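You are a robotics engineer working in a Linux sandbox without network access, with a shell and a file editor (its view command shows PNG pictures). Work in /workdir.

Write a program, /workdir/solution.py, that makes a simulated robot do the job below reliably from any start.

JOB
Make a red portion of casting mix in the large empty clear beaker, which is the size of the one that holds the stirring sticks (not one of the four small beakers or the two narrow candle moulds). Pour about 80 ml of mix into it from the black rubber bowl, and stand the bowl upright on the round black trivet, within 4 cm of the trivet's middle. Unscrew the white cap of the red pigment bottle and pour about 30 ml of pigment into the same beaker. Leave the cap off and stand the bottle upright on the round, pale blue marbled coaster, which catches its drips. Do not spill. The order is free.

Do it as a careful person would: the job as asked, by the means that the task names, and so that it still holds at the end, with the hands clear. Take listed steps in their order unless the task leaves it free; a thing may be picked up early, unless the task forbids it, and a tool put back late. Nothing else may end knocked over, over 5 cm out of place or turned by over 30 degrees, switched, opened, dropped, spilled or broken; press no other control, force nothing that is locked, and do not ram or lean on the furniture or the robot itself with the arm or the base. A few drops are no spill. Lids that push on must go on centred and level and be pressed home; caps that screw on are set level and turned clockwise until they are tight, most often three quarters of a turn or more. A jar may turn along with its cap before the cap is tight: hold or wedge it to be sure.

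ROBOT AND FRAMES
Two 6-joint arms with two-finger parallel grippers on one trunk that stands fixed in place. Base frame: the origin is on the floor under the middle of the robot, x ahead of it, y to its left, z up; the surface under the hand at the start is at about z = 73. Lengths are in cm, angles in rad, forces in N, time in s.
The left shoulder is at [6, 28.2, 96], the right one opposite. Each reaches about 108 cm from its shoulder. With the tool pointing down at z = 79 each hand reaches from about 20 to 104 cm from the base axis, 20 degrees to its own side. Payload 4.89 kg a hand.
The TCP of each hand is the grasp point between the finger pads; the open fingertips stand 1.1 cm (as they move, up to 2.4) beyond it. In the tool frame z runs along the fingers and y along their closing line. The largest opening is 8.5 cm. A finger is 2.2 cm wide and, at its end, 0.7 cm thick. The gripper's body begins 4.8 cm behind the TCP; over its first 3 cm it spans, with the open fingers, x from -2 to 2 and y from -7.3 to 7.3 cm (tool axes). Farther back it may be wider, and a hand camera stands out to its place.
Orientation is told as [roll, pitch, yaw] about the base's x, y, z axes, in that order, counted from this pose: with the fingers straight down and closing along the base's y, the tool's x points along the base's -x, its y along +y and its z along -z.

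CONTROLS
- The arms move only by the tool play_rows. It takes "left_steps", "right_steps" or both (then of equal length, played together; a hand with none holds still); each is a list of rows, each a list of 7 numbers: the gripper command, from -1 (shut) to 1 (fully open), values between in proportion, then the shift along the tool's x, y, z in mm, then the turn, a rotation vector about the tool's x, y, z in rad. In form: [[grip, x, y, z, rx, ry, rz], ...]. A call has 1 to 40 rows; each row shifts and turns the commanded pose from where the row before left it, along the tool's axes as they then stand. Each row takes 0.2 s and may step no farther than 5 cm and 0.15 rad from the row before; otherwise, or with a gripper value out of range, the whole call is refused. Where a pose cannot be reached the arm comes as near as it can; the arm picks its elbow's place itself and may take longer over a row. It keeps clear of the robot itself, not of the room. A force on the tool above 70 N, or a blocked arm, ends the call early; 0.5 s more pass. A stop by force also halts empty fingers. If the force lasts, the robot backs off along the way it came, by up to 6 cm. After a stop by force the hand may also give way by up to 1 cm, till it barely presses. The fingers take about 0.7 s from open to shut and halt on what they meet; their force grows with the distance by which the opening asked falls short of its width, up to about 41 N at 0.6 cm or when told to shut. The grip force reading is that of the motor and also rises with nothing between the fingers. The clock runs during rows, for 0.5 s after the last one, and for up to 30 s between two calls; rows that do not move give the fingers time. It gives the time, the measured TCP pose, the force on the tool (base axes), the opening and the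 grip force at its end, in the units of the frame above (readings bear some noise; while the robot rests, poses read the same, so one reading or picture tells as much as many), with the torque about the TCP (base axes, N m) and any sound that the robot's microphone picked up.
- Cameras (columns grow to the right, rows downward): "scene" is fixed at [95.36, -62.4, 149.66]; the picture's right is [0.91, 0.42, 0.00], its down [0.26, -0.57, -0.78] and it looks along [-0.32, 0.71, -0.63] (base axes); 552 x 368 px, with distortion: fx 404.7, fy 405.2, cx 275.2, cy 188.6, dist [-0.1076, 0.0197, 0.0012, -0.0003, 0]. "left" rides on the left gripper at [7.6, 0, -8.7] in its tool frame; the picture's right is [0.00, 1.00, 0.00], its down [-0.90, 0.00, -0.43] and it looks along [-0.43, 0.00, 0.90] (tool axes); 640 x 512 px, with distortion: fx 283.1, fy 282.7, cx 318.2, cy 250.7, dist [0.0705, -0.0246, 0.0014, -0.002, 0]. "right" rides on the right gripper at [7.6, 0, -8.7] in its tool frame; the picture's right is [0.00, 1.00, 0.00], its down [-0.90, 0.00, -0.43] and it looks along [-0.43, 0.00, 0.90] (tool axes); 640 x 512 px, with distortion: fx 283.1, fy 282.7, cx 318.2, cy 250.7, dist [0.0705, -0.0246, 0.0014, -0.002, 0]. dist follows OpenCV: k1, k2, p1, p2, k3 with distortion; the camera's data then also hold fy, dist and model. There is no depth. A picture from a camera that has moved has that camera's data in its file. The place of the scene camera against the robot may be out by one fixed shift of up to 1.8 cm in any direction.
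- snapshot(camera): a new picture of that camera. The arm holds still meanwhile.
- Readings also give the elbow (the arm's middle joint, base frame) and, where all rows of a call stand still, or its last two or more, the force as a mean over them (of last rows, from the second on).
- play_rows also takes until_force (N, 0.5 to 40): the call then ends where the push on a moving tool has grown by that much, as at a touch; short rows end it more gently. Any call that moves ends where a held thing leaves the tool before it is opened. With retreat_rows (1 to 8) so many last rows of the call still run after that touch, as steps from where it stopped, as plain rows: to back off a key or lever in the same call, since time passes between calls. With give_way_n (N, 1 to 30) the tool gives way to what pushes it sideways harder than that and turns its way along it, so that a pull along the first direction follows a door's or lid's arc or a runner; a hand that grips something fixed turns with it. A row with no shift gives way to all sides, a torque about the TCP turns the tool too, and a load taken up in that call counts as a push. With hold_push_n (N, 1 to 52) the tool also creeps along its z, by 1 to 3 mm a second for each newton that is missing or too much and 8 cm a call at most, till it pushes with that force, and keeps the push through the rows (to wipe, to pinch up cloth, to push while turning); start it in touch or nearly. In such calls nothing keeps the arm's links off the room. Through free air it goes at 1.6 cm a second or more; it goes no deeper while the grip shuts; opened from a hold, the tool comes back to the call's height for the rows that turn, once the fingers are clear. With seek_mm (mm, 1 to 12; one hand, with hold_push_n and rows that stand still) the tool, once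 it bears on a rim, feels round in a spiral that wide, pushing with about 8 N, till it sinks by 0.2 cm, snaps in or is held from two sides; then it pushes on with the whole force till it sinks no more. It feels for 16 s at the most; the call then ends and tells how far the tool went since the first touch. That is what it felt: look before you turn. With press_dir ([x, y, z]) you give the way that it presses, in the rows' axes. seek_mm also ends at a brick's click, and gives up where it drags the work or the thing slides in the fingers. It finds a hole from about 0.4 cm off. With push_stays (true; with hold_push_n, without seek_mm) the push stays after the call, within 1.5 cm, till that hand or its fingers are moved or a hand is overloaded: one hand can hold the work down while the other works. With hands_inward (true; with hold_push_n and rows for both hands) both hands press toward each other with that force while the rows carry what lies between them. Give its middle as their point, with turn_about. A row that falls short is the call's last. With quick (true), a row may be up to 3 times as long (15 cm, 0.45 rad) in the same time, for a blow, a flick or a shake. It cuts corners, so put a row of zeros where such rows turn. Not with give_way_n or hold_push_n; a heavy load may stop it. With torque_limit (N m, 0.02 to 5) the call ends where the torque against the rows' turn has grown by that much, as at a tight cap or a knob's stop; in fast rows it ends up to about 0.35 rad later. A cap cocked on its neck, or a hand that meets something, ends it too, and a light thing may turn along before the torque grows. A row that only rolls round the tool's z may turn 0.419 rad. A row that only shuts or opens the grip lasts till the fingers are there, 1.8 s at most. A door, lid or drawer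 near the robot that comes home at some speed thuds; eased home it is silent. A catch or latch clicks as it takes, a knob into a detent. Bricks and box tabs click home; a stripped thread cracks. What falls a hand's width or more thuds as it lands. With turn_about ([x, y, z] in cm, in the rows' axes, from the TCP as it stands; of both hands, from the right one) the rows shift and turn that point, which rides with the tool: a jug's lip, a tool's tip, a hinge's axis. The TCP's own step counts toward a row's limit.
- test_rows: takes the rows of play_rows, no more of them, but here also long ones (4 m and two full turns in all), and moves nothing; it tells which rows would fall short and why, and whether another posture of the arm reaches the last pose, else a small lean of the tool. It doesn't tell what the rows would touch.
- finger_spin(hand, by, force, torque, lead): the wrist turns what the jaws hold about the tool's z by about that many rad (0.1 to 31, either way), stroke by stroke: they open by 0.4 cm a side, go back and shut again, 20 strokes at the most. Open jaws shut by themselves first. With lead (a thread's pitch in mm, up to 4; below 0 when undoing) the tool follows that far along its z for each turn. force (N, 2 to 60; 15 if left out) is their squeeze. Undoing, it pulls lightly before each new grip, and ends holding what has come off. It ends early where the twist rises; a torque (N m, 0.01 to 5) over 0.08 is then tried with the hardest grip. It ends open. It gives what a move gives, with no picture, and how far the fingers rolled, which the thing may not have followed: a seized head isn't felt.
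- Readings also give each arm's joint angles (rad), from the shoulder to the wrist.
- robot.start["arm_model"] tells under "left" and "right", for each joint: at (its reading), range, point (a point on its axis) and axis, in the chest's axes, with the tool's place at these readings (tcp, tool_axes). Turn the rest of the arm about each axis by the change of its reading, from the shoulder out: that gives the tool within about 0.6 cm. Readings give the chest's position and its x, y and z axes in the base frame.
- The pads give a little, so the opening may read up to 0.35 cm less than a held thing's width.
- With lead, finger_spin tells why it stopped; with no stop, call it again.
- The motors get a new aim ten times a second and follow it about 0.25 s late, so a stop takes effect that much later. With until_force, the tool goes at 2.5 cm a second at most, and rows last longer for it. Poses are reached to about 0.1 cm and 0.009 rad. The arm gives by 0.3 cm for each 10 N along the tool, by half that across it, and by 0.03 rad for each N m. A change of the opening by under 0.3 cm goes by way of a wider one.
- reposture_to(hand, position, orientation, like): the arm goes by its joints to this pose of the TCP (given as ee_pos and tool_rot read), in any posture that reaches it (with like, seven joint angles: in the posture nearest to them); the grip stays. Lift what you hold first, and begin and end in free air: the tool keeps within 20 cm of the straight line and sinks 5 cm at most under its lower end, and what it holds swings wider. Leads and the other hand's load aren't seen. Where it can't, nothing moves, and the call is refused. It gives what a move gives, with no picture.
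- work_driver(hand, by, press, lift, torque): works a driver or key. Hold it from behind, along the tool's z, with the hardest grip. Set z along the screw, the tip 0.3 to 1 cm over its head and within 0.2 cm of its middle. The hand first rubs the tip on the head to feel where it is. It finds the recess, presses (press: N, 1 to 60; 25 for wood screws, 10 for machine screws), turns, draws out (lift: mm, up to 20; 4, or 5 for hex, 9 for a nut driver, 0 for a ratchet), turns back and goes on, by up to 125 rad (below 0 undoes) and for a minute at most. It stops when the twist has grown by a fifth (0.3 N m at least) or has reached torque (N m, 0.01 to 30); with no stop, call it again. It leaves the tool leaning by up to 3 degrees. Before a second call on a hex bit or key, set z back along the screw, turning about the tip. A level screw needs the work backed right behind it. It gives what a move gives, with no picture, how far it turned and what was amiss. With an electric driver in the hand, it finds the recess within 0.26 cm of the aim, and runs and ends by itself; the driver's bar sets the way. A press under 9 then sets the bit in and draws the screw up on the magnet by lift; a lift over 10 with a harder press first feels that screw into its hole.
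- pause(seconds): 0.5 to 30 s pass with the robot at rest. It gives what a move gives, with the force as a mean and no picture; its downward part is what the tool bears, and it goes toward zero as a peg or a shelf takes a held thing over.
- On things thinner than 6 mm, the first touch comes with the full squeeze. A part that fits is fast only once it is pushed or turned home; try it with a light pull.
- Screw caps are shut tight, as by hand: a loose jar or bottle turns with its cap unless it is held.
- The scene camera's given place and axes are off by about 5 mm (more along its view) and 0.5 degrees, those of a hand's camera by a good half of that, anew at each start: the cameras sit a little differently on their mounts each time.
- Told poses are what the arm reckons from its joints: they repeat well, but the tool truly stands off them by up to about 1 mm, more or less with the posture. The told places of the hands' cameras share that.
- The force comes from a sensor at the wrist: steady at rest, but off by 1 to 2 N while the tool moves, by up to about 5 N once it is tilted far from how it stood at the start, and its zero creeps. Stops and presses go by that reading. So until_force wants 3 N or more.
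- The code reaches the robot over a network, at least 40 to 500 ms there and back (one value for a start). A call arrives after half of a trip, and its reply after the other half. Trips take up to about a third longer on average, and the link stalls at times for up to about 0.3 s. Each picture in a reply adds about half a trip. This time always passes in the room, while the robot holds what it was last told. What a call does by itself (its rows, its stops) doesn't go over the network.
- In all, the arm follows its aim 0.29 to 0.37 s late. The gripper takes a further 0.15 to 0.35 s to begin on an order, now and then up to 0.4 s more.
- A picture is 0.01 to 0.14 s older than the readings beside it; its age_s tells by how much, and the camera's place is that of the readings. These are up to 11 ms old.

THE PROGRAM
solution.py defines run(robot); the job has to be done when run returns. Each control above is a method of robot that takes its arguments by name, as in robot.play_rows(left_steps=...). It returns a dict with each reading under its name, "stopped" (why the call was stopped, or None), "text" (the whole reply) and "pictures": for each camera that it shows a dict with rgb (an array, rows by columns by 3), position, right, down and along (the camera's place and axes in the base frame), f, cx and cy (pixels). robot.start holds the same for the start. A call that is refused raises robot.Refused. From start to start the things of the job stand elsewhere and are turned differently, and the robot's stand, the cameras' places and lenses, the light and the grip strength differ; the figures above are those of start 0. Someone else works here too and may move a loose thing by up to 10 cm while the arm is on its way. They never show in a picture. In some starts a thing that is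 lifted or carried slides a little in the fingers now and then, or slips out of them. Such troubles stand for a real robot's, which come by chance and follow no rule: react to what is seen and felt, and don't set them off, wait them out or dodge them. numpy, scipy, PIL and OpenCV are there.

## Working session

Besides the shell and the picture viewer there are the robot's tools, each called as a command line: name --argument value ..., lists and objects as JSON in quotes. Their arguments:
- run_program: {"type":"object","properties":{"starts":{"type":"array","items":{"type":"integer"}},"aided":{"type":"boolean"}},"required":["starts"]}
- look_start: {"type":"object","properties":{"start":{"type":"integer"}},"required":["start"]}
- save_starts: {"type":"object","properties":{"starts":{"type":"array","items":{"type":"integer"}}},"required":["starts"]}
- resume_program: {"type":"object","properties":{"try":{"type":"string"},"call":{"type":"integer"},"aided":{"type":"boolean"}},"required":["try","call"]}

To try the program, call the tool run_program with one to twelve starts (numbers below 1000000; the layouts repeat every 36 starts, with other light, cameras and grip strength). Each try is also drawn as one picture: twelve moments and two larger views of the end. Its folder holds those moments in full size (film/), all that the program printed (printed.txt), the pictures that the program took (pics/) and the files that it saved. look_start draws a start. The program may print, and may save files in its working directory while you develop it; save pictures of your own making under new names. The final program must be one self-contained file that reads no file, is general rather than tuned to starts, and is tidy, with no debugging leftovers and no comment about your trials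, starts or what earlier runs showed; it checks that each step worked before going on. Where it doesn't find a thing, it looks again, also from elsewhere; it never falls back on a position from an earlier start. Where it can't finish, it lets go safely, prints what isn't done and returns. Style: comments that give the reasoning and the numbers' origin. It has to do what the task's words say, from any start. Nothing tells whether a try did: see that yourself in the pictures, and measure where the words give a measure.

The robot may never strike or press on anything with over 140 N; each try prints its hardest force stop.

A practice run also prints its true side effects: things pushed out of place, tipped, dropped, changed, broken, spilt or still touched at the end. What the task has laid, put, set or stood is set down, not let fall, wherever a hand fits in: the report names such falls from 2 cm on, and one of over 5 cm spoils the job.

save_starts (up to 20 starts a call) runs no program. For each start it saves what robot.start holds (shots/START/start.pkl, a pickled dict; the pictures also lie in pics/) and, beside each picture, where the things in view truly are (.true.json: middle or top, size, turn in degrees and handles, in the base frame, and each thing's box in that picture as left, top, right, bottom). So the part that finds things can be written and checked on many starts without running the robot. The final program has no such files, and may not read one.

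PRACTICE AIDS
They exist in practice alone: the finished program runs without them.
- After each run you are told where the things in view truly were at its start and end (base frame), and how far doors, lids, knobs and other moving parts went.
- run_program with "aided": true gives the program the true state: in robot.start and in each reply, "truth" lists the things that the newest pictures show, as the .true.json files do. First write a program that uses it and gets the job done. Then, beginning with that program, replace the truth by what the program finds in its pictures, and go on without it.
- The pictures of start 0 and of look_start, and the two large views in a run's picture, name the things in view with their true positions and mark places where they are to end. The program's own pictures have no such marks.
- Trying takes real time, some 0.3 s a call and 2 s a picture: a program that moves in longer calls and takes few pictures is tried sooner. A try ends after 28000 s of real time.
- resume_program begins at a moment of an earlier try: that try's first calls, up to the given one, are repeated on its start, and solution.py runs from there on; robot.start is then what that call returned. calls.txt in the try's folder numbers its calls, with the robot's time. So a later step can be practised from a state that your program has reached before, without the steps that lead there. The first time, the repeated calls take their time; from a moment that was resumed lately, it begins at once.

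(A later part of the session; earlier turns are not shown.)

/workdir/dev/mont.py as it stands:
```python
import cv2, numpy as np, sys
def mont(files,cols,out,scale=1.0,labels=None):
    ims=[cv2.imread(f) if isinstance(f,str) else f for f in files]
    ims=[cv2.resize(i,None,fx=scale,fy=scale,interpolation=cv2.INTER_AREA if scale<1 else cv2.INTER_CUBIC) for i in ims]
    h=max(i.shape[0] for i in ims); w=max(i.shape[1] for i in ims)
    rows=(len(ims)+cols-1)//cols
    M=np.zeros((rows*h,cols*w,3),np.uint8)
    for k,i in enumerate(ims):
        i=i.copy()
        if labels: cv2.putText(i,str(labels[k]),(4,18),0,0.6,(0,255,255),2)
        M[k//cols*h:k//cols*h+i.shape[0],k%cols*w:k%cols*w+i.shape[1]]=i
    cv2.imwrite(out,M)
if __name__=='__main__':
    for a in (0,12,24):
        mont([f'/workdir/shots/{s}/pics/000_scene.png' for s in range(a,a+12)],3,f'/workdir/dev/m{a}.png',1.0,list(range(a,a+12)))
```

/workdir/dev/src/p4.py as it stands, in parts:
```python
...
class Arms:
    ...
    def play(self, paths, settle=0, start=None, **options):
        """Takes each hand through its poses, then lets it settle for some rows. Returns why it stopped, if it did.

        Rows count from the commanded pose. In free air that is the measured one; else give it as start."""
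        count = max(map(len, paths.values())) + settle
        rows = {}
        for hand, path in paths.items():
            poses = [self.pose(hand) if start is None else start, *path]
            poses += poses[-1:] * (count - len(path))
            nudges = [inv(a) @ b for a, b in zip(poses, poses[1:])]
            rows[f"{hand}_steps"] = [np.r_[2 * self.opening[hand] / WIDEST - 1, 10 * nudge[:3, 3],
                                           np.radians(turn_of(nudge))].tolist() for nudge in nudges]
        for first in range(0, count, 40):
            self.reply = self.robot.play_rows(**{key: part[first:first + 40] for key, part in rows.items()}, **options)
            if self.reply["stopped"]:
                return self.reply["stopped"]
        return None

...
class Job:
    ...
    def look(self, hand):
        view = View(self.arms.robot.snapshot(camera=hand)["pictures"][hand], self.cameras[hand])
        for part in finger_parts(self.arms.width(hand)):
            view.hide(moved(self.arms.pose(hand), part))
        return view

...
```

run_program --starts '[290,293,296,299,302,304,307,311,313,316,320,323]'

```text
start 290: the program ran to its end; ended at 510 s after 245 calls; force stops 0; side effects: none; picture: runs/026_start290/film.png
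truly, at the start (base frame, cm): rubber mixing bowl middle [67.2, -4.6, 80.3], turned -88.0 degrees; large beaker middle [28.9, 2.8, 77.9], turned -58.0 degrees; trivet top [33.9, -16.1, 74.4], turned -7.0 degrees; pigment bottle middle [49.3, -7.1, 78.0], turned 6.0 degrees; blue marbled coaster middle [87.9, 15.1, 73.5], turned -138.0 degrees; yellow pigment cap middle [57.0, 26.5, 82.5], turned -80.0 degrees; blue pigment cap middle [57.5, 36.5, 82.5], turned -95.0 degrees; pigment bottle middle [57.0, 26.5, 78.0], turned -80.0 degrees; red pigment cap middle [49.3, -7.1, 82.5], turned 6.0 degrees; stirring stick middle [57.8, -36.2, 80.4], turned -143.0 degrees; stirring stick middle [59.1, -35.7, 80.4], turned -174.0 degrees; stirring stick middle [56.9, -37.5, 80.4], turned -111.0 degrees; stirring stick middle [60.5, -36.0, 80.4], turned 158.0 degrees; pigment bottle middle [57.5, 36.5, 78.0], turned -95.0 degrees; stirring stick middle [56.8, -38.9, 80.4], turned -81.0 degrees; stirring stick middle [61.7, -36.8, 80.4], turned 128.0 degrees
truly, at the end (base frame, cm): rubber mixing bowl middle [33.8, -16.0, 78.8], turned -98.0 degrees; large beaker middle [28.9, 2.8, 77.9], turned -58.0 degrees; pigment bottle middle [88.2, 15.1, 79.0], turned 10.0 degrees; blue marbled coaster middle [87.9, 15.1, 73.5], turned -138.0 degrees; blue pigment cap middle [57.5, 36.5, 82.5], turned -95.0 degrees; stirring stick middle [57.4, -40.3, 80.4], turned -50.0 degrees; stirring stick middle [58.5, -41.1, 80.4], turned -21.0 degrees; stirring stick middle [56.8, -38.9, 80.4], turned -81.0 degrees; stirring stick middle [59.9, -41.2, 80.4], turned 8.0 degrees; stirring stick middle [56.9, -37.5, 80.4], turned -111.0 degrees; pillar candle mould middle [55.0, -49.0,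 78.0], turned -90.0 degrees; stirring stick middle [61.2, -40.7, 80.4], turned 38.0 degrees; stirring stick middle [57.8, -36.2, 80.4], turned -143.0 degrees; small beaker middle [55.0, 45.8, 76.7], turned -80.0 degrees; small beaker middle [56.1, 53.8, 76.7], turned -105.0 degrees; stirring stick middle [62.1, -39.5, 80.4], turned 70.0 degrees
truly, parts that move: tare button slides from 0 (shut) to 1 (open) mm: -0 at the start, -0 to -0 on the way, -0 at the end; power button slides from 0 (shut) to 1 (open) mm: -0 at the start, -0 to -0 on the way, -0 at the end; pail handle turns from 122 (shut) to 0 (open) degrees: 122 at the start, 122 to 122 on the way, 122 at the end; unit button slides from 0 (shut) to 1 (open) mm: -0 at the start, -0 to -0 on the way, -0 at the end; timer button slides from 0 (shut) to 1 (open) mm: -0 at the start, -0 to -0 on the way, -0 at the end; dial turns from 0 (shut) to 355 (open) degrees: 0 at the start, 0 to 0 on the way, 0 at the end
Done, with 82 ml of mix and 31 ml of pigment.

start 293: the program ran to its end; ended at 485 s after 240 calls; force stops 0; side effects: none; picture: runs/026_start293/film.png
truly, at the start (base frame, cm): rubber mixing bowl middle [92.2, 0.4, 80.3], turned -88.0 degrees; large beaker middle [60.8, 17.6, 77.9], turned -122.0 degrees; trivet top [59.9, -13.0, 74.4], turned -160.0 degrees; pigment bottle middle [72.0, 20.0, 78.0], turned -90.0 degrees; blue marbled coaster middle [104.5, 18.1, 73.5], turned -22.0 degrees; red pigment cap middle [72.0, 20.0, 82.5], turned -90.0 degrees; trivet middle [59.9, -13.0, 73.7], turned -160.0 degrees; yellow pigment cap middle [82.0, 31.5, 82.5], turned -80.0 degrees; blue pigment cap middle [82.5, 41.5, 82.5], turned -95.0 degrees
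truly, at the end (base frame, cm): rubber mixing bowl middle [59.7, -13.1, 78.8], turned -138.0 degrees; large beaker middle [60.8, 17.6, 77.9], turned -122.0 degrees; trivet top [59.9, -13.0, 74.4], turned -160.0 degrees; pigment bottle middle [104.5, 18.2, 79.0], turned 99.0 degrees; blue marbled coaster middle [104.5, 18.1, 73.5], turned -21.0 degrees
truly, parts that move: timer button slides from 0 (shut) to 1 (open) mm: -0 at the start, -0 to -0 on the way, -0 at the end; power button slides from 0 (shut) to 1 (open) mm: -0 at the start, -0 to -0 on the way, -0 at the end; unit button slides from 0 (shut) to 1 (open) mm: -0 at the start, -0 to -0 on the way, -0 at the end; tare button slides from 0 (shut) to 1 (open) mm: -0 at the start, -0 to -0 on the way, -0 at the end
Done, with 77 ml of mix and 29 ml of pigment.

start 296: the program ran to its end; ended at 550 s after 236 calls; force stops 0; side effects: none; picture: runs/026_start296/film.png
truly, at the start (base frame, cm): rubber mixing bowl middle [87.2, -4.6, 80.3], turned -88.0 degrees; large beaker middle [63.9, 6.9, 77.9], turned -58.0 degrees; trivet top [63.2, -25.7, 74.4], turned -1.0 degrees; pigment bottle middle [67.6, 17.4, 78.0], turned 92.0 degrees; blue marbled coaster middle [101.9, 23.5, 73.5], turned -113.0 degrees; blue pigment cap middle [77.5, 36.5, 82.5], turned -95.0 degrees; trivet middle [63.2, -25.7, 73.7], turned -1.0 degrees; yellow pigment cap middle [77.0, 26.5, 82.5], turned -80.0 degrees; power button middle [76.8, -9.4, 74.8], slid to -0.0 (shut 0.0, open 0.1); red pigment cap middle [67.6, 17.4, 82.5], turned 92.0 degrees; tare button middle [78.4, -9.7, 75.1], slid to -0.0 (shut 0.0, open 0.1); stirring stick middle [77.8, -36.2, 80.4], turned -143.0 degrees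; stirring stick middle [79.1, -35.7, 80.4], turned -174.0 degrees; stirring stick middle [76.9, -37.5, 80.4], turned -111.0 degrees; timer button middle [76.5, -0.6, 74.8], slid to -0.0 (shut 0.0, open 0.1); stirring stick middle [80.5, -36.0, 80.4], turned 158.0 degrees
truly, at the end (base frame, cm): rubber mixing bowl middle [63.3, -26.6, 78.8], turned -104.0 degrees; large beaker middle [63.9, 6.9, 77.9], turned -58.0 degrees; pigment bottle middle [102.0, 23.5, 79.0], turned 135.0 degrees; blue marbled coaster middle [101.9, 23.5, 73.5], turned -113.0 degrees; blue pigment cap middle [77.5, 36.5, 82.5], turned -95.0 degrees; stirring stick middle [76.8, -38.9, 80.4], turned -81.0 degrees; pillar candle mould middle [75.0, -49.0, 78.0], turned -90.0 degrees; stirring stick middle [77.4, -40.3, 80.4], turned -50.0 degrees; small beaker middle [75.0, 45.8, 76.7], turned -80.0 degrees; stirring stick middle [76.9, -37.5, 80.4], turned -111.0 degrees; stirring stick middle [78.5, -41.1, 80.4], turned -21.0 degrees; small beaker middle [76.1, 53.8, 76.7], turned -105.0 degrees; tabbed wick middle [71.6, -62.7, 74.0], turned 91.0 degrees; stirring stick middle [77.8, -36.2, 80.4], turned -143.0 degrees; stirring stick middle [79.9, -41.2, 80.4], turned 8.0 degrees; trivet middle [63.2, -25.7, 73.7], turned -1.0 degrees
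truly, parts that move: power button slides from 0 (shut) to 1 (open) mm: -0 at the start, -0 to -0 on the way, -0 at the end; tare button slides from 0 (shut) to 1 (open) mm: -0 at the start, -0 to -0 on the way, -0 at the end; timer button slides from 0 (shut) to 1 (open) mm: -0 at the start, -0 to -0 on the way, -0 at the end; unit button slides from 0 (shut) to 1 (open) mm: -0 at the start, -0 to -0 on the way, -0 at the end; pail handle turns from 122 (shut) to 0 (open) degrees: 122 at the start, 122 to 122 on the way, 122 at the end
Done, with 80 ml of mix and 31 ml of pigment.

start 299: the program ran to its end; ended at 240 s after 164 calls; force stops 0; side effects: mixing bowl tipped; spilled 153 ml or g; something was spilt; picture: runs/026_start299/film.png
truly, at the start (base frame, cm): rubber mixing bowl middle [92.2, -4.6, 80.3], turned -88.0 degrees; large beaker middle [55.1, 0.8, 77.9], turned 146.0 degrees; trivet top [57.0, -18.0, 74.4], turned -161.0 degrees; pigment bottle middle [84.5, 11.4, 78.0], turned 39.0 degrees; blue marbled coaster middle [96.5, 9.6, 73.5], turned -33.0 degrees; trivet middle [57.0, -18.0, 73.7], turned -161.0 degrees; stirring stick middle [82.8, -36.2, 80.4], turned -143.0 degrees; stirring stick middle [81.9, -37.5, 80.4], turned -111.0 degrees; stirring stick middle [84.1, -35.7, 80.4], turned -174.0 degrees; stirring stick middle [81.8, -38.9, 80.4], turned -81.0 degrees; power button middle [81.8, -9.4, 74.8], slid to -0.0 (shut 0.0, open 0.1); stirring stick middle [85.5, -36.0, 80.4], turned 158.0 degrees; tare button middle [83.4, -9.7, 75.1], slid to -0.0 (shut 0.0, open 0.1); stirring stick middle [82.4, -40.3, 80.4], turned -50.0 degrees; stirring stick middle [86.7, -36.8, 80.4], turned 128.0 degrees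; stirring stick middle [83.5, -41.1, 80.4], turned -21.0 degrees
truly, at the end (base frame, cm): rubber mixing bowl middle [90.8, -4.3, 80.9], turned -103.0 degrees; large beaker middle [55.1, 0.8, 77.9], turned 146.0 degrees; trivet top [57.0, -18.0, 74.4], turned -161.0 degrees; pigment bottle middle [84.5, 11.4, 78.0], turned 39.0 degrees; blue marbled coaster middle [96.5, 9.6, 73.5], turned -33.0 degrees
truly, parts that move: power button slides from 0 (shut) to 1 (open) mm: -0 at the start, -0 to -0 on the way, -0 at the end; tare button slides from 0 (shut) to 1 (open) mm: -0 at the start, -0 to -0 on the way, -0 at the end; timer button slides from 0 (shut) to 1 (open) mm: -0 at the start, -0 to -0 on the way, -0 at the end; unit button slides from 0 (shut) to 1 (open) mm: -0 at the start, -0 to -0 on the way, -0 at the end
Setback: a move was stopped: stopped in row 8 (right hand): the held thing left the tool; the commanded pose is now the measured one
Setback: the bowl is nowhere to be seen standing
Setback: the bowl is nowhere to be seen standing
Setback: the bowl is nowhere to be seen standing
Not done: pour 80 ml from the bowl
Not done: stand the bowl on the trivet
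Not done: unscrew the cap
Not done: pour 30 ml from the bottle
Not done: stand the bottle on the coaster

start 302: the program ran to its end; ended at 466 s after 236 calls; force stops 0; side effects: none; picture: runs/026_start302/film.png
truly, at the start (base frame, cm): rubber mixing bowl middle [72.2, 0.4, 80.3], turned -88.0 degrees; large beaker middle [33.5, 3.6, 77.9], turned -113.0 degrees; trivet top [34.7, -21.6, 74.4], turned -33.0 degrees; pigment bottle middle [57.5, 20.5, 78.0], turned 89.0 degrees; blue marbled coaster middle [92.8, 17.9, 73.5], turned 44.0 degrees; blue pigment cap middle [62.5, 41.5, 82.5], turned -95.0 degrees; yellow pigment cap middle [62.0, 31.5, 82.5], turned -80.0 degrees; red pigment cap middle [57.5, 20.5, 82.5], turned 89.0 degrees; pigment bottle middle [62.5, 41.5, 78.0], turned -95.0 degrees; pigment bottle middle [62.0, 31.5, 78.0], turned -80.0 degrees; tare button middle [63.4, -4.7, 75.1], slid to -0.0 (shut 0.0, open 0.1); power button middle [61.8, -4.4, 74.8], slid to -0.0 (shut 0.0, open 0.1); stirring stick middle [62.8, -31.2, 80.4], turned -143.0 degrees; stirring stick middle [64.1, -30.7, 80.4], turned -174.0 degrees; timer button middle [61.5, 4.4, 74.8], slid to -0.0 (shut 0.0, open 0.1); small beaker middle [60.0, 50.8, 76.7], turned -80.0 degrees
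truly, at the end (base frame, cm): rubber mixing bowl middle [34.5, -21.7, 78.8], turned -118.0 degrees; large beaker middle [33.5, 3.6, 77.9], turned -113.0 degrees; trivet top [34.7, -21.6, 74.4], turned -33.0 degrees; pigment bottle middle [93.0, 17.9, 79.0], turned 97.0 degrees; blue marbled coaster middle [92.8, 17.9, 73.5], turned 44.0 degrees; blue pigment cap middle [62.5, 41.5, 82.5], turned -95.0 degrees; small beaker middle [60.0, 50.8, 76.7], turned -80.0 degrees; pillar candle mould middle [60.0, -44.0, 78.0], turned -90.0 degrees; stirring stick middle [62.4, -35.3, 80.4], turned -50.0 degrees; yellow pigment cap middle [62.0, 31.5, 82.5], turned -80.0 degrees; stirring stick middle [63.5, -36.1, 80.4], turned -21.0 degrees; stirring stick middle [61.8, -33.9, 80.4], turned -81.0 degrees; tabbed wick middle [56.6, -57.7, 74.0], turned 91.0 degrees; small beaker middle [61.1, 58.8, 76.7], turned -105.0 degrees; stirring stick middle [64.9, -36.2, 80.4], turned 8.0 degrees; stirring stick middle [61.9, -32.5, 80.4], turned -111.0 degrees
truly, parts that move: tare button slides from 0 (shut) to 1 (open) mm: -0 at the start, -0 to -0 on the way, -0 at the end; power button slides from 0 (shut) to 1 (open) mm: -0 at the start, -0 to -0 on the way, -0 at the end; timer button slides from 0 (shut) to 1 (open) mm: -0 at the start, -0 to -0 on the way, -0 at the end; unit button slides from 0 (shut) to 1 (open) mm: -0 at the start, -0 to -0 on the way, -0 at the end
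Done, with 83 ml of mix and 29 ml of pigment.

start 304: the program ran to its end; ended at 485 s after 230 calls; force stops 0; side effects: none; picture: runs/026_start304/film.png
truly, at the start (base frame, cm): rubber mixing bowl middle [87.2, -9.6, 80.3], turned -88.0 degrees; large beaker middle [50.8, 4.1, 77.9], turned -95.0 degrees; trivet top [58.6, -19.0, 74.4], turned 105.0 degrees; pigment bottle middle [72.2, 4.9, 78.0], turned 40.0 degrees; blue marbled coaster middle [102.7, -8.6, 73.5], turned 117.0 degrees; red pigment cap middle [72.2, 4.9, 82.5], turned 40.0 degrees; yellow pigment cap middle [77.0, 21.5, 82.5], turned -80.0 degrees; trivet middle [58.6, -19.0, 73.7], turned 105.0 degrees; blue pigment cap middle [77.5, 31.5, 82.5], turned -95.0 degrees; pigment bottle middle [77.0, 21.5, 78.0], turned -80.0 degrees; stirring stick middle [77.8, -41.2, 80.4], turned -143.0 degrees; stirring stick middle [76.9, -42.5, 80.4], turned -111.0 degrees; stirring stick middle [79.1, -40.7, 80.4], turned -174.0 degrees; stirring stick middle [76.8, -43.9, 80.4], turned -81.0 degrees; stirring stick middle [80.5, -41.0, 80.4], turned 158.0 degrees; stirring stick middle [77.4, -45.3, 80.4], turned -50.0 degrees
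truly, at the end (base frame, cm): rubber mixing bowl middle [58.5, -19.1, 78.8], turned -128.0 degrees; large beaker middle [50.8, 4.1, 77.9], turned -95.0 degrees; trivet top [58.6, -19.0, 74.4], turned 105.0 degrees; pigment bottle middle [102.8, -8.6, 79.0], turned -2.0 degrees; blue marbled coaster middle [102.7, -8.6, 73.5], turned 117.0 degrees; stirring stick middle [76.8, -43.9, 80.4], turned -81.0 degrees; stirring stick middle [77.4, -45.3, 80.4], turned -50.0 degrees; stirring stick middle [76.9, -42.5, 80.4], turned -111.0 degrees; stirring stick middle [78.5, -46.1, 80.4], turned -21.0 degrees; pillar candle mould middle [75.0, -54.0, 78.0], turned -90.0 degrees; stirring stick middle [77.8, -41.2, 80.4], turned -143.0 degrees; dial middle [59.0, 78.0, 77.8], turned to 0.0 degrees (shut 0.0, open 355.0); small beaker middle [76.1, 48.8, 76.7], turned -105.0 degrees; stirring stick middle [79.9, -46.2, 80.4], turned 8.0 degrees; small beaker middle [75.0, 40.8, 76.7], turned -80.0 degrees; stirring stick middle [79.1, -40.7, 80.4], turned -174.0 degrees
truly, parts that move: dial turns from 0 (shut) to 355 (open) degrees: 0 at the start, 0 to 0 on the way, 0 at the end; power button slides from 0 (shut) to 1 (open) mm: -0 at the start, -0 to -0 on the way, -0 at the end; tare button slides from 0 (shut) to 1 (open) mm: -0 at the start, -0 to -0 on the way, -0 at the end; timer button slides from 0 (shut) to 1 (open) mm: -0 at the start, -0 to -0 on the way, -0 at the end; unit button slides from 0 (shut) to 1 (open) mm: -0 at the start, -0 to -0 on the way, -0 at the end
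Done, with 79 ml of mix and 31 ml of pigment.

start 307: the program ran to its end; ended at 585 s after 262 calls; force stops 0; side effects: none; picture: runs/026_start307/film.png
truly, at the start (base frame, cm): rubber mixing bowl middle [87.2, -4.6, 80.3], turned -88.0 degrees; large beaker middle [62.7, 14.6, 77.9], turned 95.0 degrees; trivet top [53.3, -14.3, 74.4], turned 86.0 degrees; pigment bottle middle [79.3, 15.8, 78.0], turned -18.0 degrees; blue marbled coaster middle [104.1, 7.1, 73.5], turned -92.0 degrees; blue pigment cap middle [77.5, 36.5, 82.5], turned -95.0 degrees; yellow pigment cap middle [77.0, 26.5, 82.5], turned -80.0 degrees; red pigment cap middle [79.3, 15.8, 82.5], turned -18.0 degrees; pigment bottle middle [77.5, 36.5, 78.0], turned -95.0 degrees; pigment bottle middle [77.0, 26.5, 78.0], turned -80.0 degrees; small beaker middle [75.0, 45.8, 76.7], turned -80.0 degrees; trivet middle [53.3, -14.3, 73.7], turned 86.0 degrees; small beaker middle [84.9, 44.8, 76.7], turned -65.0 degrees; small beaker middle [76.1, 53.8, 76.7], turned -105.0 degrees; stirring stick middle [76.9, -37.5, 80.4], turned -111.0 degrees; stirring stick middle [77.8, -36.2, 80.4], turned -143.0 degrees
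truly, at the end (base frame, cm): rubber mixing bowl middle [53.3, -14.3, 78.8], turned -116.0 degrees; large beaker middle [62.7, 14.6, 77.9], turned 95.0 degrees; trivet top [53.3, -14.3, 74.4], turned 86.0 degrees; pigment bottle middle [104.3, 6.9, 79.0], turned -27.0 degrees; blue marbled coaster middle [104.1, 7.1, 73.5], turned -92.0 degrees; stirring stick middle [76.8, -38.9, 80.4], turned -81.0 degrees; pillar candle mould middle [75.0, -49.0, 78.0], turned -90.0 degrees; stirring stick middle [77.4, -40.3, 80.4], turned -50.0 degrees; blue pigment cap middle [77.5, 36.5, 82.5], turned -95.0 degrees; stirring stick middle [76.9, -37.5, 80.4], turned -111.0 degrees; small beaker middle [75.0, 45.8, 76.7], turned -80.0 degrees; stirring stick middle [78.5, -41.1, 80.4], turned -21.0 degrees; tabbed wick middle [71.6, -62.7, 74.0], turned 91.0 degrees; small beaker middle [76.1, 53.8, 76.7], turned -105.0 degrees; stirring stick middle [77.8, -36.2, 80.4], turned -143.0 degrees; stirring stick middle [79.9, -41.2, 80.4], turned 8.0 degrees
truly, parts that move: power button slides from 0 (shut) to 1 (open) mm: -0 at the start, -0 to -0 on the way, -0 at the end; tare button slides from 0 (shut) to 1 (open) mm: -0 at the start, -0 to -0 on the way, -0 at the end; timer button slides from 0 (shut) to 1 (open) mm: -0 at the start, -0 to -0 on the way, -0 at the end; unit button slides from 0 (shut) to 1 (open) mm: -0 at the start, -0 to -0 on the way, -0 at the end
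Done, with 83 ml of mix and 31 ml of pigment.

start 311: the program ran to its end; ended at 636 s after 287 calls; force stops 0; side effects: spilled 9 ml or g; something was spilt; picture: runs/026_start311/film.png
truly, at the start (base frame, cm): rubber mixing bowl middle [87.2, -9.6, 80.3], turned -88.0 degrees; large beaker middle [49.2, -4.5, 77.9], turned 81.0 degrees; trivet top [61.9, -22.3, 74.4], turned -48.0 degrees; pigment bottle middle [76.1, 10.7, 78.0], turned 11.0 degrees; blue marbled coaster middle [94.6, 12.8, 73.5], turned 11.0 degrees; blue pigment cap middle [77.5, 31.5, 82.5], turned -95.0 degrees; yellow pigment cap middle [77.0, 21.5, 82.5], turned -80.0 degrees; pigment bottle middle [77.5, 31.5, 78.0], turned -95.0 degrees; pigment bottle middle [77.0, 21.5, 78.0], turned -80.0 degrees; red pigment cap middle [76.1, 10.7, 82.5], turned 11.0 degrees; small beaker middle [75.0, 40.8, 76.7], turned -80.0 degrees; small beaker middle [84.9, 39.8, 76.7], turned -65.0 degrees; small beaker middle [76.1, 48.8, 76.7], turned -105.0 degrees; trivet middle [61.9, -22.3, 73.7], turned -48.0 degrees; small beaker middle [85.5, 48.3, 76.7], turned -90.0 degrees; stirring stick middle [77.8, -41.2, 80.4], turned -143.0 degrees
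truly, at the end (base frame, cm): rubber mixing bowl middle [61.9, -22.7, 78.8], turned -104.0 degrees; large beaker middle [49.2, -4.5, 77.9], turned 81.0 degrees; trivet top [61.9, -22.3, 74.4], turned -48.0 degrees; pigment bottle middle [94.7, 12.2, 79.0], turned -45.0 degrees; blue marbled coaster middle [94.6, 12.8, 73.5], turned 11.0 degrees; stirring stick middle [76.8, -43.9, 80.4], turned -81.0 degrees; stirring stick middle [77.4, -45.3, 80.4], turned -50.0 degrees; stirring stick middle [76.9, -42.5, 80.4], turned -111.0 degrees; stirring stick middle [78.5, -46.1, 80.4], turned -21.0 degrees; pillar candle mould middle [75.0, -54.0, 78.0], turned -90.0 degrees; dial middle [59.0, 78.0, 77.8], turned to 0.0 degrees (shut 0.0, open 355.0); stirring stick middle [77.8, -41.2, 80.4], turned -143.0 degrees; small beaker middle [76.1, 48.8, 76.7], turned -105.0 degrees; stirring stick middle [79.9, -46.2, 80.4], turned 8.0 degrees; small beaker middle [75.0, 40.8, 76.7], turned -80.0 degrees; stirring stick middle [79.1, -40.7, 80.4], turned -174.0 degrees
truly, parts that move: dial turns from 0 (shut) to 355 (open) degrees: 0 at the start, 0 to 0 on the way, 0 at the end; power button slides from 0 (shut) to 1 (open) mm: -0 at the start, -0 to -0 on the way, -0 at the end; tare button slides from 0 (shut) to 1 (open) mm: -0 at the start, -0 to -0 on the way, -0 at the end; timer button slides from 0 (shut) to 1 (open) mm: -0 at the start, -0 to -0 on the way, -0 at the end; unit button slides from 0 (shut) to 1 (open) mm: -0 at the start, -0 to -0 on the way, -0 at the end; pail handle turns from 122 (shut) to 0 (open) degrees: 122 at the start, 122 to 122 on the way, 122 at the end
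Setback: the bottle lies badly in the fingers
Setback: a move was stopped: stopped in row 6 (left hand): the held thing left the tool; the commanded pose is now the measured one
Done, with 78 ml of mix and 29 ml of pigment.

start 313: the program ran to its end; ended at 477 s after 230 calls; force stops 0; side effects: none; picture: runs/026_start313/film.png
truly, at the start (base frame, cm): rubber mixing bowl middle [87.2, -9.6, 80.3], turned -88.0 degrees; large beaker middle [50.9, -2.9, 77.9], turned -8.0 degrees; trivet top [55.5, -25.3, 74.4], turned -91.0 degrees; pigment bottle middle [89.6, 12.9, 78.0], turned 146.0 degrees; blue marbled coaster middle [101.0, -11.1, 73.5], turned 160.0 degrees; blue pigment cap middle [77.5, 31.5, 82.5], turned -95.0 degrees; yellow pigment cap middle [77.0, 21.5, 82.5], turned -80.0 degrees; trivet middle [55.5, -25.3, 73.7], turned -91.0 degrees; stirring stick middle [76.9, -42.5, 80.4], turned -111.0 degrees; stirring stick middle [77.8, -41.2, 80.4], turned -143.0 degrees; stirring stick middle [76.8, -43.9, 80.4], turned -81.0 degrees; stirring stick middle [79.1, -40.7, 80.4], turned -174.0 degrees; pigment bottle middle [77.5, 31.5, 78.0], turned -95.0 degrees; pigment bottle middle [77.0, 21.5, 78.0], turned -80.0 degrees; stirring stick middle [77.4, -45.3, 80.4], turned -50.0 degrees; stirring stick middle [80.5, -41.0, 80.4], turned 158.0 degrees
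truly, at the end (base frame, cm): rubber mixing bowl middle [55.5, -25.5, 78.8], turned -98.0 degrees; large beaker middle [50.9, -2.9, 77.9], turned -8.0 degrees; trivet top [55.5, -25.3, 74.4], turned -91.0 degrees; pigment bottle middle [101.1, -11.2, 79.0], turned 65.0 degrees; blue marbled coaster middle [101.0, -11.1, 73.5], turned 160.0 degrees; stirring stick middle [76.8, -43.9, 80.4], turned -81.0 degrees; stirring stick middle [77.4, -45.3, 80.4], turned -50.0 degrees; stirring stick middle [76.9, -42.5, 80.4], turned -111.0 degrees; trivet middle [55.5, -25.3, 73.7], turned -91.0 degrees; stirring stick middle [78.5, -46.1, 80.4], turned -21.0 degrees; pillar candle mould middle [75.0, -54.0, 78.0], turned -90.0 degrees; stirring stick middle [77.8, -41.2, 80.4], turned -143.0 degrees; small beaker middle [76.1, 48.8, 76.7], turned -105.0 degrees; stirring stick middle [79.9, -46.2, 80.4], turned 8.0 degrees; small beaker middle [75.0, 40.8, 76.7], turned -80.0 degrees; stirring stick middle [79.1, -40.7, 80.4], turned -174.0 degrees
truly, parts that move: power button slides from 0 (shut) to 1 (open) mm: -0 at the start, -0 to -0 on the way, -0 at the end; tare button slides from 0 (shut) to 1 (open) mm: -0 at the start, -0 to -0 on the way, -0 at the end; timer button slides from 0 (shut) to 1 (open) mm: -0 at the start, -0 to -0 on the way, -0 at the end; unit button slides from 0 (shut) to 1 (open) mm: -0 at the start, -0 to -0 on the way, -0 at the end
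Done, with 79 ml of mix and 33 ml of pigment.

start 316: the program ran to its end; ended at 433 s after 230 calls; force stops 0; side effects: none; picture: runs/026_start316/film.png
truly, at the start (base frame, cm): rubber mixing bowl middle [87.2, 0.4, 80.3], turned -88.0 degrees; large beaker middle [63.3, -2.5, 77.9], turned 16.0 degrees; trivet top [53.5, -28.4, 74.4], turned 130.0 degrees; pigment bottle middle [70.8, 18.5, 78.0], turned 161.0 degrees; blue marbled coaster middle [92.9, 34.5, 73.5], turned -180.0 degrees; red pigment cap middle [70.8, 18.5, 82.5], turned 161.0 degrees; yellow pigment cap middle [77.0, 31.5, 82.5], turned -80.0 degrees; blue pigment cap middle [77.5, 41.5, 82.5], turned -95.0 degrees; pigment bottle middle [77.0, 31.5, 78.0], turned -80.0 degrees; trivet middle [53.5, -28.4, 73.7], turned 130.0 degrees; pigment bottle middle [77.5, 41.5, 78.0], turned -95.0 degrees; stirring stick middle [77.8, -31.2, 80.4], turned -143.0 degrees; stirring stick middle [76.9, -32.5, 80.4], turned -111.0 degrees; stirring stick middle [76.8, -33.9, 80.4], turned -81.0 degrees; stirring stick middle [79.1, -30.7, 80.4], turned -174.0 degrees; small beaker middle [75.0, 50.8, 76.7], turned -80.0 degrees
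truly, at the end (base frame, cm): rubber mixing bowl middle [53.4, -28.4, 78.8], turned -118.0 degrees; large beaker middle [63.3, -2.5, 77.9], turned 16.0 degrees; trivet top [53.5, -28.4, 74.4], turned 130.0 degrees; pigment bottle middle [93.0, 34.7, 79.0], turned -109.0 degrees; blue marbled coaster middle [92.9, 34.5, 73.5], turned -180.0 degrees; trivet middle [53.5, -28.4, 73.7], turned 130.0 degrees; blue pigment cap middle [77.5, 41.5, 82.5], turned -95.0 degrees; tabbed wick middle [71.6, -57.7, 74.0], turned 91.0 degrees; small beaker middle [75.0, 50.8, 76.7], turned -80.0 degrees; pillar candle mould middle [75.0, -44.0, 78.0], turned -90.0 degrees; stirring stick middle [77.4, -35.3, 80.4], turned -50.0 degrees; stirring stick middle [76.8, -33.9, 80.4], turned -81.0 degrees; tabbed wick middle [74.0, -57.9, 74.0], turned 90.0 degrees; yellow pigment cap middle [77.0, 31.5, 82.5], turned -80.0 degrees; small beaker middle [76.1, 58.8, 76.7], turned -105.0 degrees; tabbed wick middle [72.8, -59.2, 74.0], turned -91.0 degrees
truly, parts that move: timer button slides from 0 (shut) to 1 (open) mm: -0 at the start, -0 to -0 on the way, -0 at the end; power button slides from 0 (shut) to 1 (open) mm: -0 at the start, -0 to -0 on the way, -0 at the end; unit button slides from 0 (shut) to 1 (open) mm: -0 at the start, -0 to -0 on the way, -0 at the end; tare button slides from 0 (shut) to 1 (open) mm: -0 at the start, -0 to -0 on the way, -0 at the end; pail handle turns from 122 (shut) to 0 (open) degrees: 122 at the start, 122 to 122 on the way, 122 at the end
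Done, with 81 ml of mix and 30 ml of pigment.

start 320: the program ran to its end; ended at 575 s after 278 calls; force stops 0; side effects: none; picture: runs/026_start320/film.png
truly, at the start (base frame, cm): rubber mixing bowl middle [72.2, 0.4, 80.3], turned -88.0 degrees; large beaker middle [39.3, 1.9, 77.9], turned -4.0 degrees; trivet top [38.2, -25.7, 74.4], turned -63.0 degrees; pigment bottle middle [65.5, 21.1, 78.0], turned -166.0 degrees; blue marbled coaster middle [90.5, 6.0, 73.5], turned 57.0 degrees; yellow pigment cap middle [62.0, 31.5, 82.5], turned -80.0 degrees; blue pigment cap middle [62.5, 41.5, 82.5], turned -95.0 degrees; red pigment cap middle [65.5, 21.1, 82.5], turned -166.0 degrees; pigment bottle middle [62.0, 31.5, 78.0], turned -80.0 degrees; pigment bottle middle [62.5, 41.5, 78.0], turned -95.0 degrees; stirring stick middle [62.8, -31.2, 80.4], turned -143.0 degrees; stirring stick middle [64.1, -30.7, 80.4], turned -174.0 degrees; stirring stick middle [61.9, -32.5, 80.4], turned -111.0 degrees; small beaker middle [60.0, 50.8, 76.7], turned -80.0 degrees; stirring stick middle [65.5, -31.0, 80.4], turned 158.0 degrees; stirring stick middle [61.8, -33.9, 80.4], turned -81.0 degrees
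truly, at the end (base frame, cm): rubber mixing bowl middle [38.0, -25.9, 78.8], turned -119.0 degrees; large beaker middle [39.3, 1.9, 77.9], turned -4.0 degrees; trivet top [38.2, -25.7, 74.4], turned -63.0 degrees; pigment bottle middle [90.8, 5.8, 79.0], turned 15.0 degrees; blue marbled coaster middle [90.5, 6.0, 73.5], turned 57.0 degrees; blue pigment cap middle [62.5, 41.5, 82.5], turned -95.0 degrees; small beaker middle [60.0, 50.8, 76.7], turned -80.0 degrees; pillar candle mould middle [60.0, -44.0, 78.0], turned -90.0 degrees; stirring stick middle [62.4, -35.3, 80.4], turned -50.0 degrees; yellow pigment cap middle [62.0, 31.5, 82.5], turned -80.0 degrees; stirring stick middle [63.5, -36.1, 80.4], turned -21.0 degrees; stirring stick middle [61.8, -33.9, 80.4], turned -81.0 degrees; tabbed wick middle [56.6, -57.7, 74.0], turned 91.0 degrees; stirring stick middle [64.9, -36.2, 80.4], turned 8.0 degrees; small beaker middle [61.1, 58.8, 76.7], turned -105.0 degrees; stirring stick middle [61.9, -32.5, 80.4], turned -111.0 degrees
truly, parts that move: unit button slides from 0 (shut) to 1 (open) mm: -0 at the start, -0 to -0 on the way, -0 at the end; tare button slides from 0 (shut) to 1 (open) mm: -0 at the start, -0 to -0 on the way, -0 at the end; timer button slides from 0 (shut) to 1 (open) mm: -0 at the start, -0 to -0 on the way, -0 at the end; power button slides from 0 (shut) to 1 (open) mm: -0 at the start, -0 to -0 on the way, -0 at the end
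Setback: a move was stopped: stopped in row 10 (left hand): the held thing left the tool; the commanded pose is now the measured one
Done, with 82 ml of mix and 30 ml of pigment.

start 323: the program ran to its end; ended at 480 s after 249 calls; force stops 0; side effects: none; picture: runs/026_start323/film.png
truly, at the start (base frame, cm): rubber mixing bowl middle [72.2, 0.4, 80.3], turned -88.0 degrees; large beaker middle [42.8, 17.4, 77.9], turned 0.0 degrees; trivet top [40.1, -22.4, 74.4], turned 22.0 degrees; pigment bottle middle [62.1, 18.4, 78.0], turned -140.0 degrees; blue marbled coaster middle [90.3, 16.3, 73.5], turned -54.0 degrees; blue pigment cap middle [62.5, 41.5, 82.5], turned -95.0 degrees; stirring stick middle [64.1, -30.7, 80.4], turned -174.0 degrees; stirring stick middle [62.8, -31.2, 80.4], turned -143.0 degrees; stirring stick middle [65.5, -31.0, 80.4], turned 158.0 degrees; stirring stick middle [61.9, -32.5, 80.4], turned -111.0 degrees; stirring stick middle [66.7, -31.8, 80.4], turned 128.0 degrees; stirring stick middle [61.8, -33.9, 80.4], turned -81.0 degrees; stirring stick middle [67.2, -33.1, 80.4], turned 99.0 degrees; yellow pigment cap middle [62.0, 31.5, 82.5], turned -80.0 degrees; stirring stick middle [62.4, -35.3, 80.4], turned -50.0 degrees; stirring stick middle [67.1, -34.5, 80.4], turned 70.0 degrees
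truly, at the end (base frame, cm): rubber mixing bowl middle [40.0, -22.6, 78.8], turned -119.0 degrees; large beaker middle [48.4, 10.0, 77.9], turned 2.0 degrees; trivet top [40.1, -22.4, 74.4], turned 22.0 degrees; pigment bottle middle [90.3, 16.3, 79.0], turned 96.0 degrees; blue marbled coaster middle [90.3, 16.3, 73.5], turned -54.0 degrees; blue pigment cap middle [62.5, 41.5, 82.5], turned -95.0 degrees; small beaker middle [60.0, 50.8, 76.7], turned -80.0 degrees; pillar candle mould middle [60.0, -44.0, 78.0], turned -90.0 degrees; stirring stick middle [62.4, -35.3, 80.4], turned -50.0 degrees; yellow pigment cap middle [62.0, 31.5, 82.5], turned -80.0 degrees; stirring stick middle [63.5, -36.1, 80.4], turned -21.0 degrees; stirring stick middle [61.8, -33.9, 80.4], turned -81.0 degrees; tabbed wick middle [56.6, -57.7, 74.0], turned 91.0 degrees; stirring stick middle [64.9, -36.2, 80.4], turned 8.0 degrees; stirring stick middle [61.9, -32.5, 80.4], turned -111.0 degrees; small beaker middle [61.1, 58.8, 76.7], turned -105.0 degrees
truly, parts that move: tare button slides from 0 (shut) to 1 (open) mm: -0 at the start, -0 to -0 on the way, -0 at the end; unit button slides from 0 (shut) to 1 (open) mm: -0 at the start, -0 to -0 on the way, -0 at the end; timer button slides from 0 (shut) to 1 (open) mm: -0 at the start, -0 to -0 on the way, -0 at the end; power button slides from 0 (shut) to 1 (open) mm: -0 at the start, -0 to -0 on the way, -0 at the end
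Done, with 76 ml of mix and 30 ml of pigment.
```

```bash
cd /workdir; for s in 299 311 320; do echo == $s; ls runs/026_start$s/film | tr '\n' ' '; echo; done; sed -n 28,40p runs/026_start299/calls.txt | tr '\n' ';'; echo; echo; cat runs/026_start311/calls.txt | sed -n 135,290p | sed 's/play_rows/P/;s/snapshot/S/;s/ s / /' | tr '\n' ';'; echo; ls runs/026_start311/pics/*.png | sed 's/.*\///;s/.png//' | tr '\n' ' '
```

```text
== 299
00_0s.png 01_19s.png 02_32s.png 03_62s.png 04_75s.png 05_94s.png 06_108s.png 07_134s.png 08_153s.png 09_183s.png 10_206s.png 11_240s.png 
== 311
00_0s.png 01_29s.png 02_74s.png 03_102s.png 04_136s.png 05_173s.png 06_212s.png 07_266s.png 08_334s.png 09_419s.png 10_520s.png 11_636s.png 
== 320
00_0s.png 01_26s.png 02_66s.png 03_92s.png 04_126s.png 05_158s.png 06_186s.png 07_243s.png 08_307s.png 09_385s.png 10_480s.png 11_575s.png 
28 47.5 s play_rows;29 47.7 s snapshot;30 50.4 s play_rows;31 50.5 s snapshot;32 55.6 s play_rows;33 57.2 s play_rows;34 59.8 s play_rows;35 59.9 s snapshot;36 62.3 s play_rows;37 64.0 s pause;38 65.2 s play_rows;39 66.6 s play_rows;40 67.8 s play_rows;

135 311.0 P;136 312.8 P;137 315.6 P;138 317.4 pause;139 318.8 P;140 322.0 P;141 326.2 P;142 329.7 P;143 330.0 S;144 330.6 S;145 333.5 P;146 333.9 S;147 334.4 S;148 336.8 P;149 337.1 S;150 337.8 S;151 340.5 P;152 340.9 S;153 341.4 S;154 344.4 P;155 344.8 S;156 345.3 S;157 347.8 P;158 348.2 S;159 348.7 S;160 352.7 P;161 353.1 S;162 353.6 S;163 357.2 P;164 365.8 P;165 366.1 S;166 368.9 P;167 369.3 S;168 374.5 P;169 377.0 P;170 379.8 P;171 380.1 S;172 382.4 pause;173 383.8 P;174 388.4 P;175 390.5 P;176 392.3 pause;177 393.7 P;178 395.5 P;179 396.9 P;180 400.9 P;181 404.3 P;182 404.6 S;183 405.1 S;184 408.1 P;185 408.4 S;186 408.9 S;187 411.3 P;188 411.6 S;189 412.1 S;190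 414.7 P;191 415.0 S;192 415.6 S;193 418.5 P;194 418.9 S;195 419.4 S;196 422.0 P;197 422.3 S;198 422.8 S;199 426.8 P;200 427.2 S;201 427.7 S;202 431.3 P;203 439.3 P;204 439.6 S;205 442.9 P;206 443.2 S;207 448.5 P;208 450.9 P;209 453.7 P;210 454.1 S;211 460.7 P;212 467.1 P;213 467.4 S;214 470.2 P;215 470.6 S;216 471.1 S;217 478.1 P;218 480.4 pause;219 480.7 S;220 481.3 S;221 486.9 P;222 490.3 pause;223 493.2 P;224 495.6 pause;225 495.9 S;226 496.5 S;227 502.4 P;228 505.7 pause;229 508.5 P;230 510.8 pause;231 511.2 S;232 511.8 S;233 516.7 P;234 520.1 pause;235 522.9 P;236 525.2 pause;237 525.6 S;238 526.1 S;239 531.6 P;240 534.9 pause;241 537.9 P;242 540.2 pause;243 540.6 S;244 541.1 S;245 547.6 P;246 550.9 pause;247 554.3 P;248 556.6 pause;249 557.0 S;250 557.5 S;251 564.6 P;252 571.6 P;253 577.9 P;254 578.2 S;255 581.4 P;256 581.7 S;257 582.3 S;258 586.8 P;259 590.2 P;260 591.8 P;261 594.6 P;262 596.4 pause;263 597.8 P;264 600.4 P;265 604.8 P;266 608.2 P;267 608.6 S;268 609.1 S;269 612.1 P;270 612.4 S;271 612.9 S;272 615.3 P;273 615.7 S;274 616.2 S;275 619.0 P;276 619.3 S;277 619.8 S;278 622.8 P;279 623.2 S;280 623.7 S;281 626.3 P;282 626.6 S;283 627.2 S;284 631.2 P;285 631.5 S;286 632.1 S;287 635.6 P;
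000_left 000_right 000_scene 009_left 010_right 012_left 013_right 016_left 017_right 019_left 020_right 023_left 024_right 026_left 027_right 030_left 031_right 035_right 037_right 042_right 046_left 049_left 050_right 054_left 055_right 062_left 063_right 070_left 071_right 077_right 079_right 080_right 093_left 094_right 096_left 097_right 100_left 101_right 103_left 104_right 106_left 107_right 110_left 111_right 113_left 114_right 118_left 120_left 125_right 173_left 174_right 177_left 178_right 180_left 181_right 183_left 184_right 186_left 187_right 189_left 190_right 193_left 194_right 197_left 199_left 204_left 216_left 217_right 219_left 220_right 222_left 223_right 225_left 226_right 229_left 230_right 232_left 233_right 235_left 236_right 239_left 242_left 246_left 250_right 252_right 253_left 256_right 257_left 263_right 264_left 269_right 270_left 276_right 277_left 282_right 283_left 289_right 290_left 295_left 297_left 298_left 308_left 310_right 312_left 313_right 315_left 316_right 318_left 319_right 321_left 322_right 324_left 325_right 327_left 328_right 
```

View /workdir/runs/026_start311/film.png

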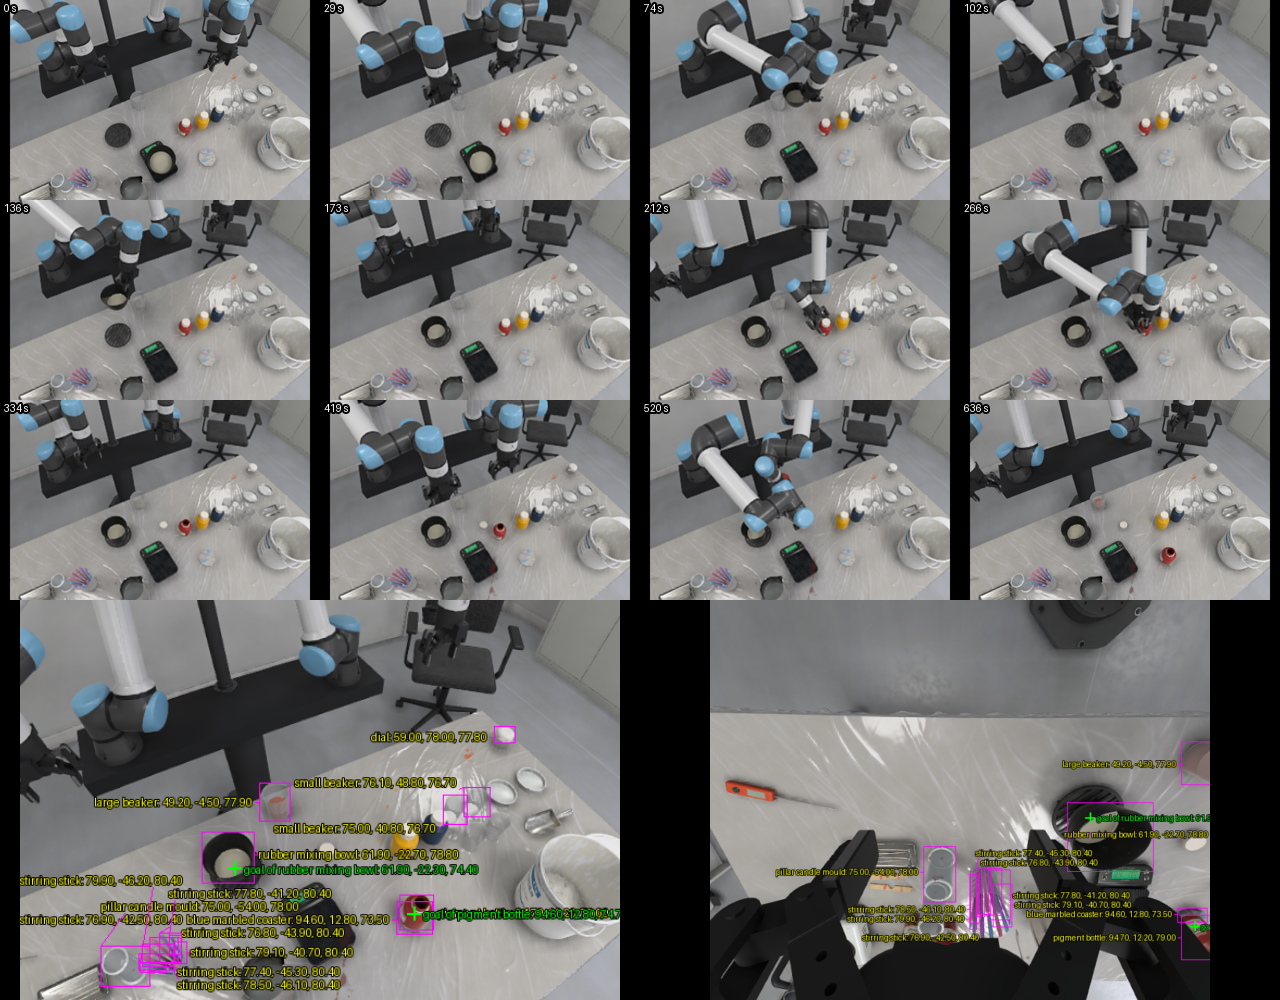

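```bash
cd /workdir; cat runs/026_start320/calls.txt | sed 's/play_rows/P/;s/snapshot/S/;s/ s / /' | sed -n '26,45p;150,215p' | tr '\n' ';'; echo; ls runs/026_start320/pics/*.png | sed 's/.*\///;s/.png//' | tr '\n' ' '; cd dev; python -c "
from mont import mont
R='/workdir/runs/'
f=[R+'026_start311/pics/%s.png'%n for n in ('199_left','204_left','246_left','232_left')]+[R+'026_start299/pics/042_right.png',R+'026_start299/film/03_62s.png']
mont(f,3,'m.png',1,[x[23:] for x in f])"; grep -h Setback ../runs/*/printed.txt | sort | uniq -c; ls ../runs | grep "start110\|start240"
```

```text
26 33.8 S;27 37.3 P;28 47.5 P;29 47.7 S;30 50.5 P;31 50.7 S;32 55.8 P;33 57.5 P;34 60.4 P;35 60.6 S;36 65.5 P;37 69.8 P;38 70.0 S;39 72.6 P;40 72.8 S;41 73.1 S;42 77.5 P;43 79.8 pause;44 80.0 S;45 80.3 S;150 324.4 S;151 327.1 P;152 327.4 S;153 327.7 S;154 329.9 P;155 330.1 S;156 330.4 S;157 333.0 P;158 333.3 S;159 333.6 S;160 336.4 P;161 336.6 S;162 336.9 S;163 339.4 P;164 339.6 S;165 339.9 S;166 343.7 P;167 343.9 S;168 344.2 S;169 347.6 P;170 356.9 P;171 357.1 S;172 359.9 P;173 360.1 S;174 365.2 P;175 367.6 P;176 370.3 P;177 370.5 S;178 373.4 P;179 375.1 pause;180 376.4 P;181 377.9 P;182 379.2 P;183 384.7 P;184 388.0 P;185 388.2 S;186 388.6 S;187 391.4 P;188 391.6 S;189 391.9 S;190 394.1 P;191 394.3 S;192 394.7 S;193 397.3 P;194 397.5 S;195 397.8 S;196 400.6 P;197 400.8 S;198 401.1 S;199 403.6 P;200 403.8 S;201 404.1 S;202 407.9 P;203 408.1 S;204 408.4 S;205 411.8 P;206 421.3 P;207 421.5 S;208 424.1 P;209 424.3 S;210 429.4 P;211 431.6 P;212 434.3 P;213 434.5 S;214 440.7 P;215 444.8 P;
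000_left 000_right 000_scene 009_left 010_right 012_left 013_right 016_left 017_right 019_left 020_right 023_left 024_right 026_left 027_right 030_left 031_right 035_left 037_left 042_left 046_right 049_right 050_left 054_right 055_left 062_right 063_left 070_right 071_left 078_right 079_left 085_left 087_left 088_left 101_left 102_right 104_left 105_right 108_left 109_right 111_left 112_right 114_left 115_right 118_left 119_right 121_left 122_right 126_left 128_left 133_right 181_left 182_right 184_left 185_right 187_left 188_right 190_left 191_right 193_left 194_right 196_left 197_right 200_left 201_right 204_left 206_left 211_left 220_left 221_right 223_left 224_right 226_left 227_right 229_left 230_right 232_left 233_right 235_left 236_right 239_left 240_right 243_right 245_right 250_right 253_left 255_left 256_right 260_left 261_right 266_left 267_right 273_left 274_right 279_left 280_right 285_right 287_right 288_right 299_left 300_right 302_left 303_right 305_left 306_right 308_left 309_right 311_left 312_right 315_left 316_right 318_left 319_right       1 Setback: a move was stopped: stopped in row 10 (left hand): the held thing left the tool; the commanded pose is now the measured one
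      1 Setback: a move was stopped: stopped in row 6 (left hand): the held thing left the tool; the commanded pose is now the measured one
      1 Setback: a move was stopped: stopped in row 8 (left hand): the held thing left the tool; the commanded pose is now the measured one
      1 Setback: a move was stopped: stopped in row 8 (right hand): the held thing left the tool; the commanded pose is now the measured one
      1 Setback: the bottle lies badly in the fingers
     17 Setback: the bowl is nowhere to be seen standing
      1 Setback: the bowl lies badly in the fingers
014_start110
022_start240
```

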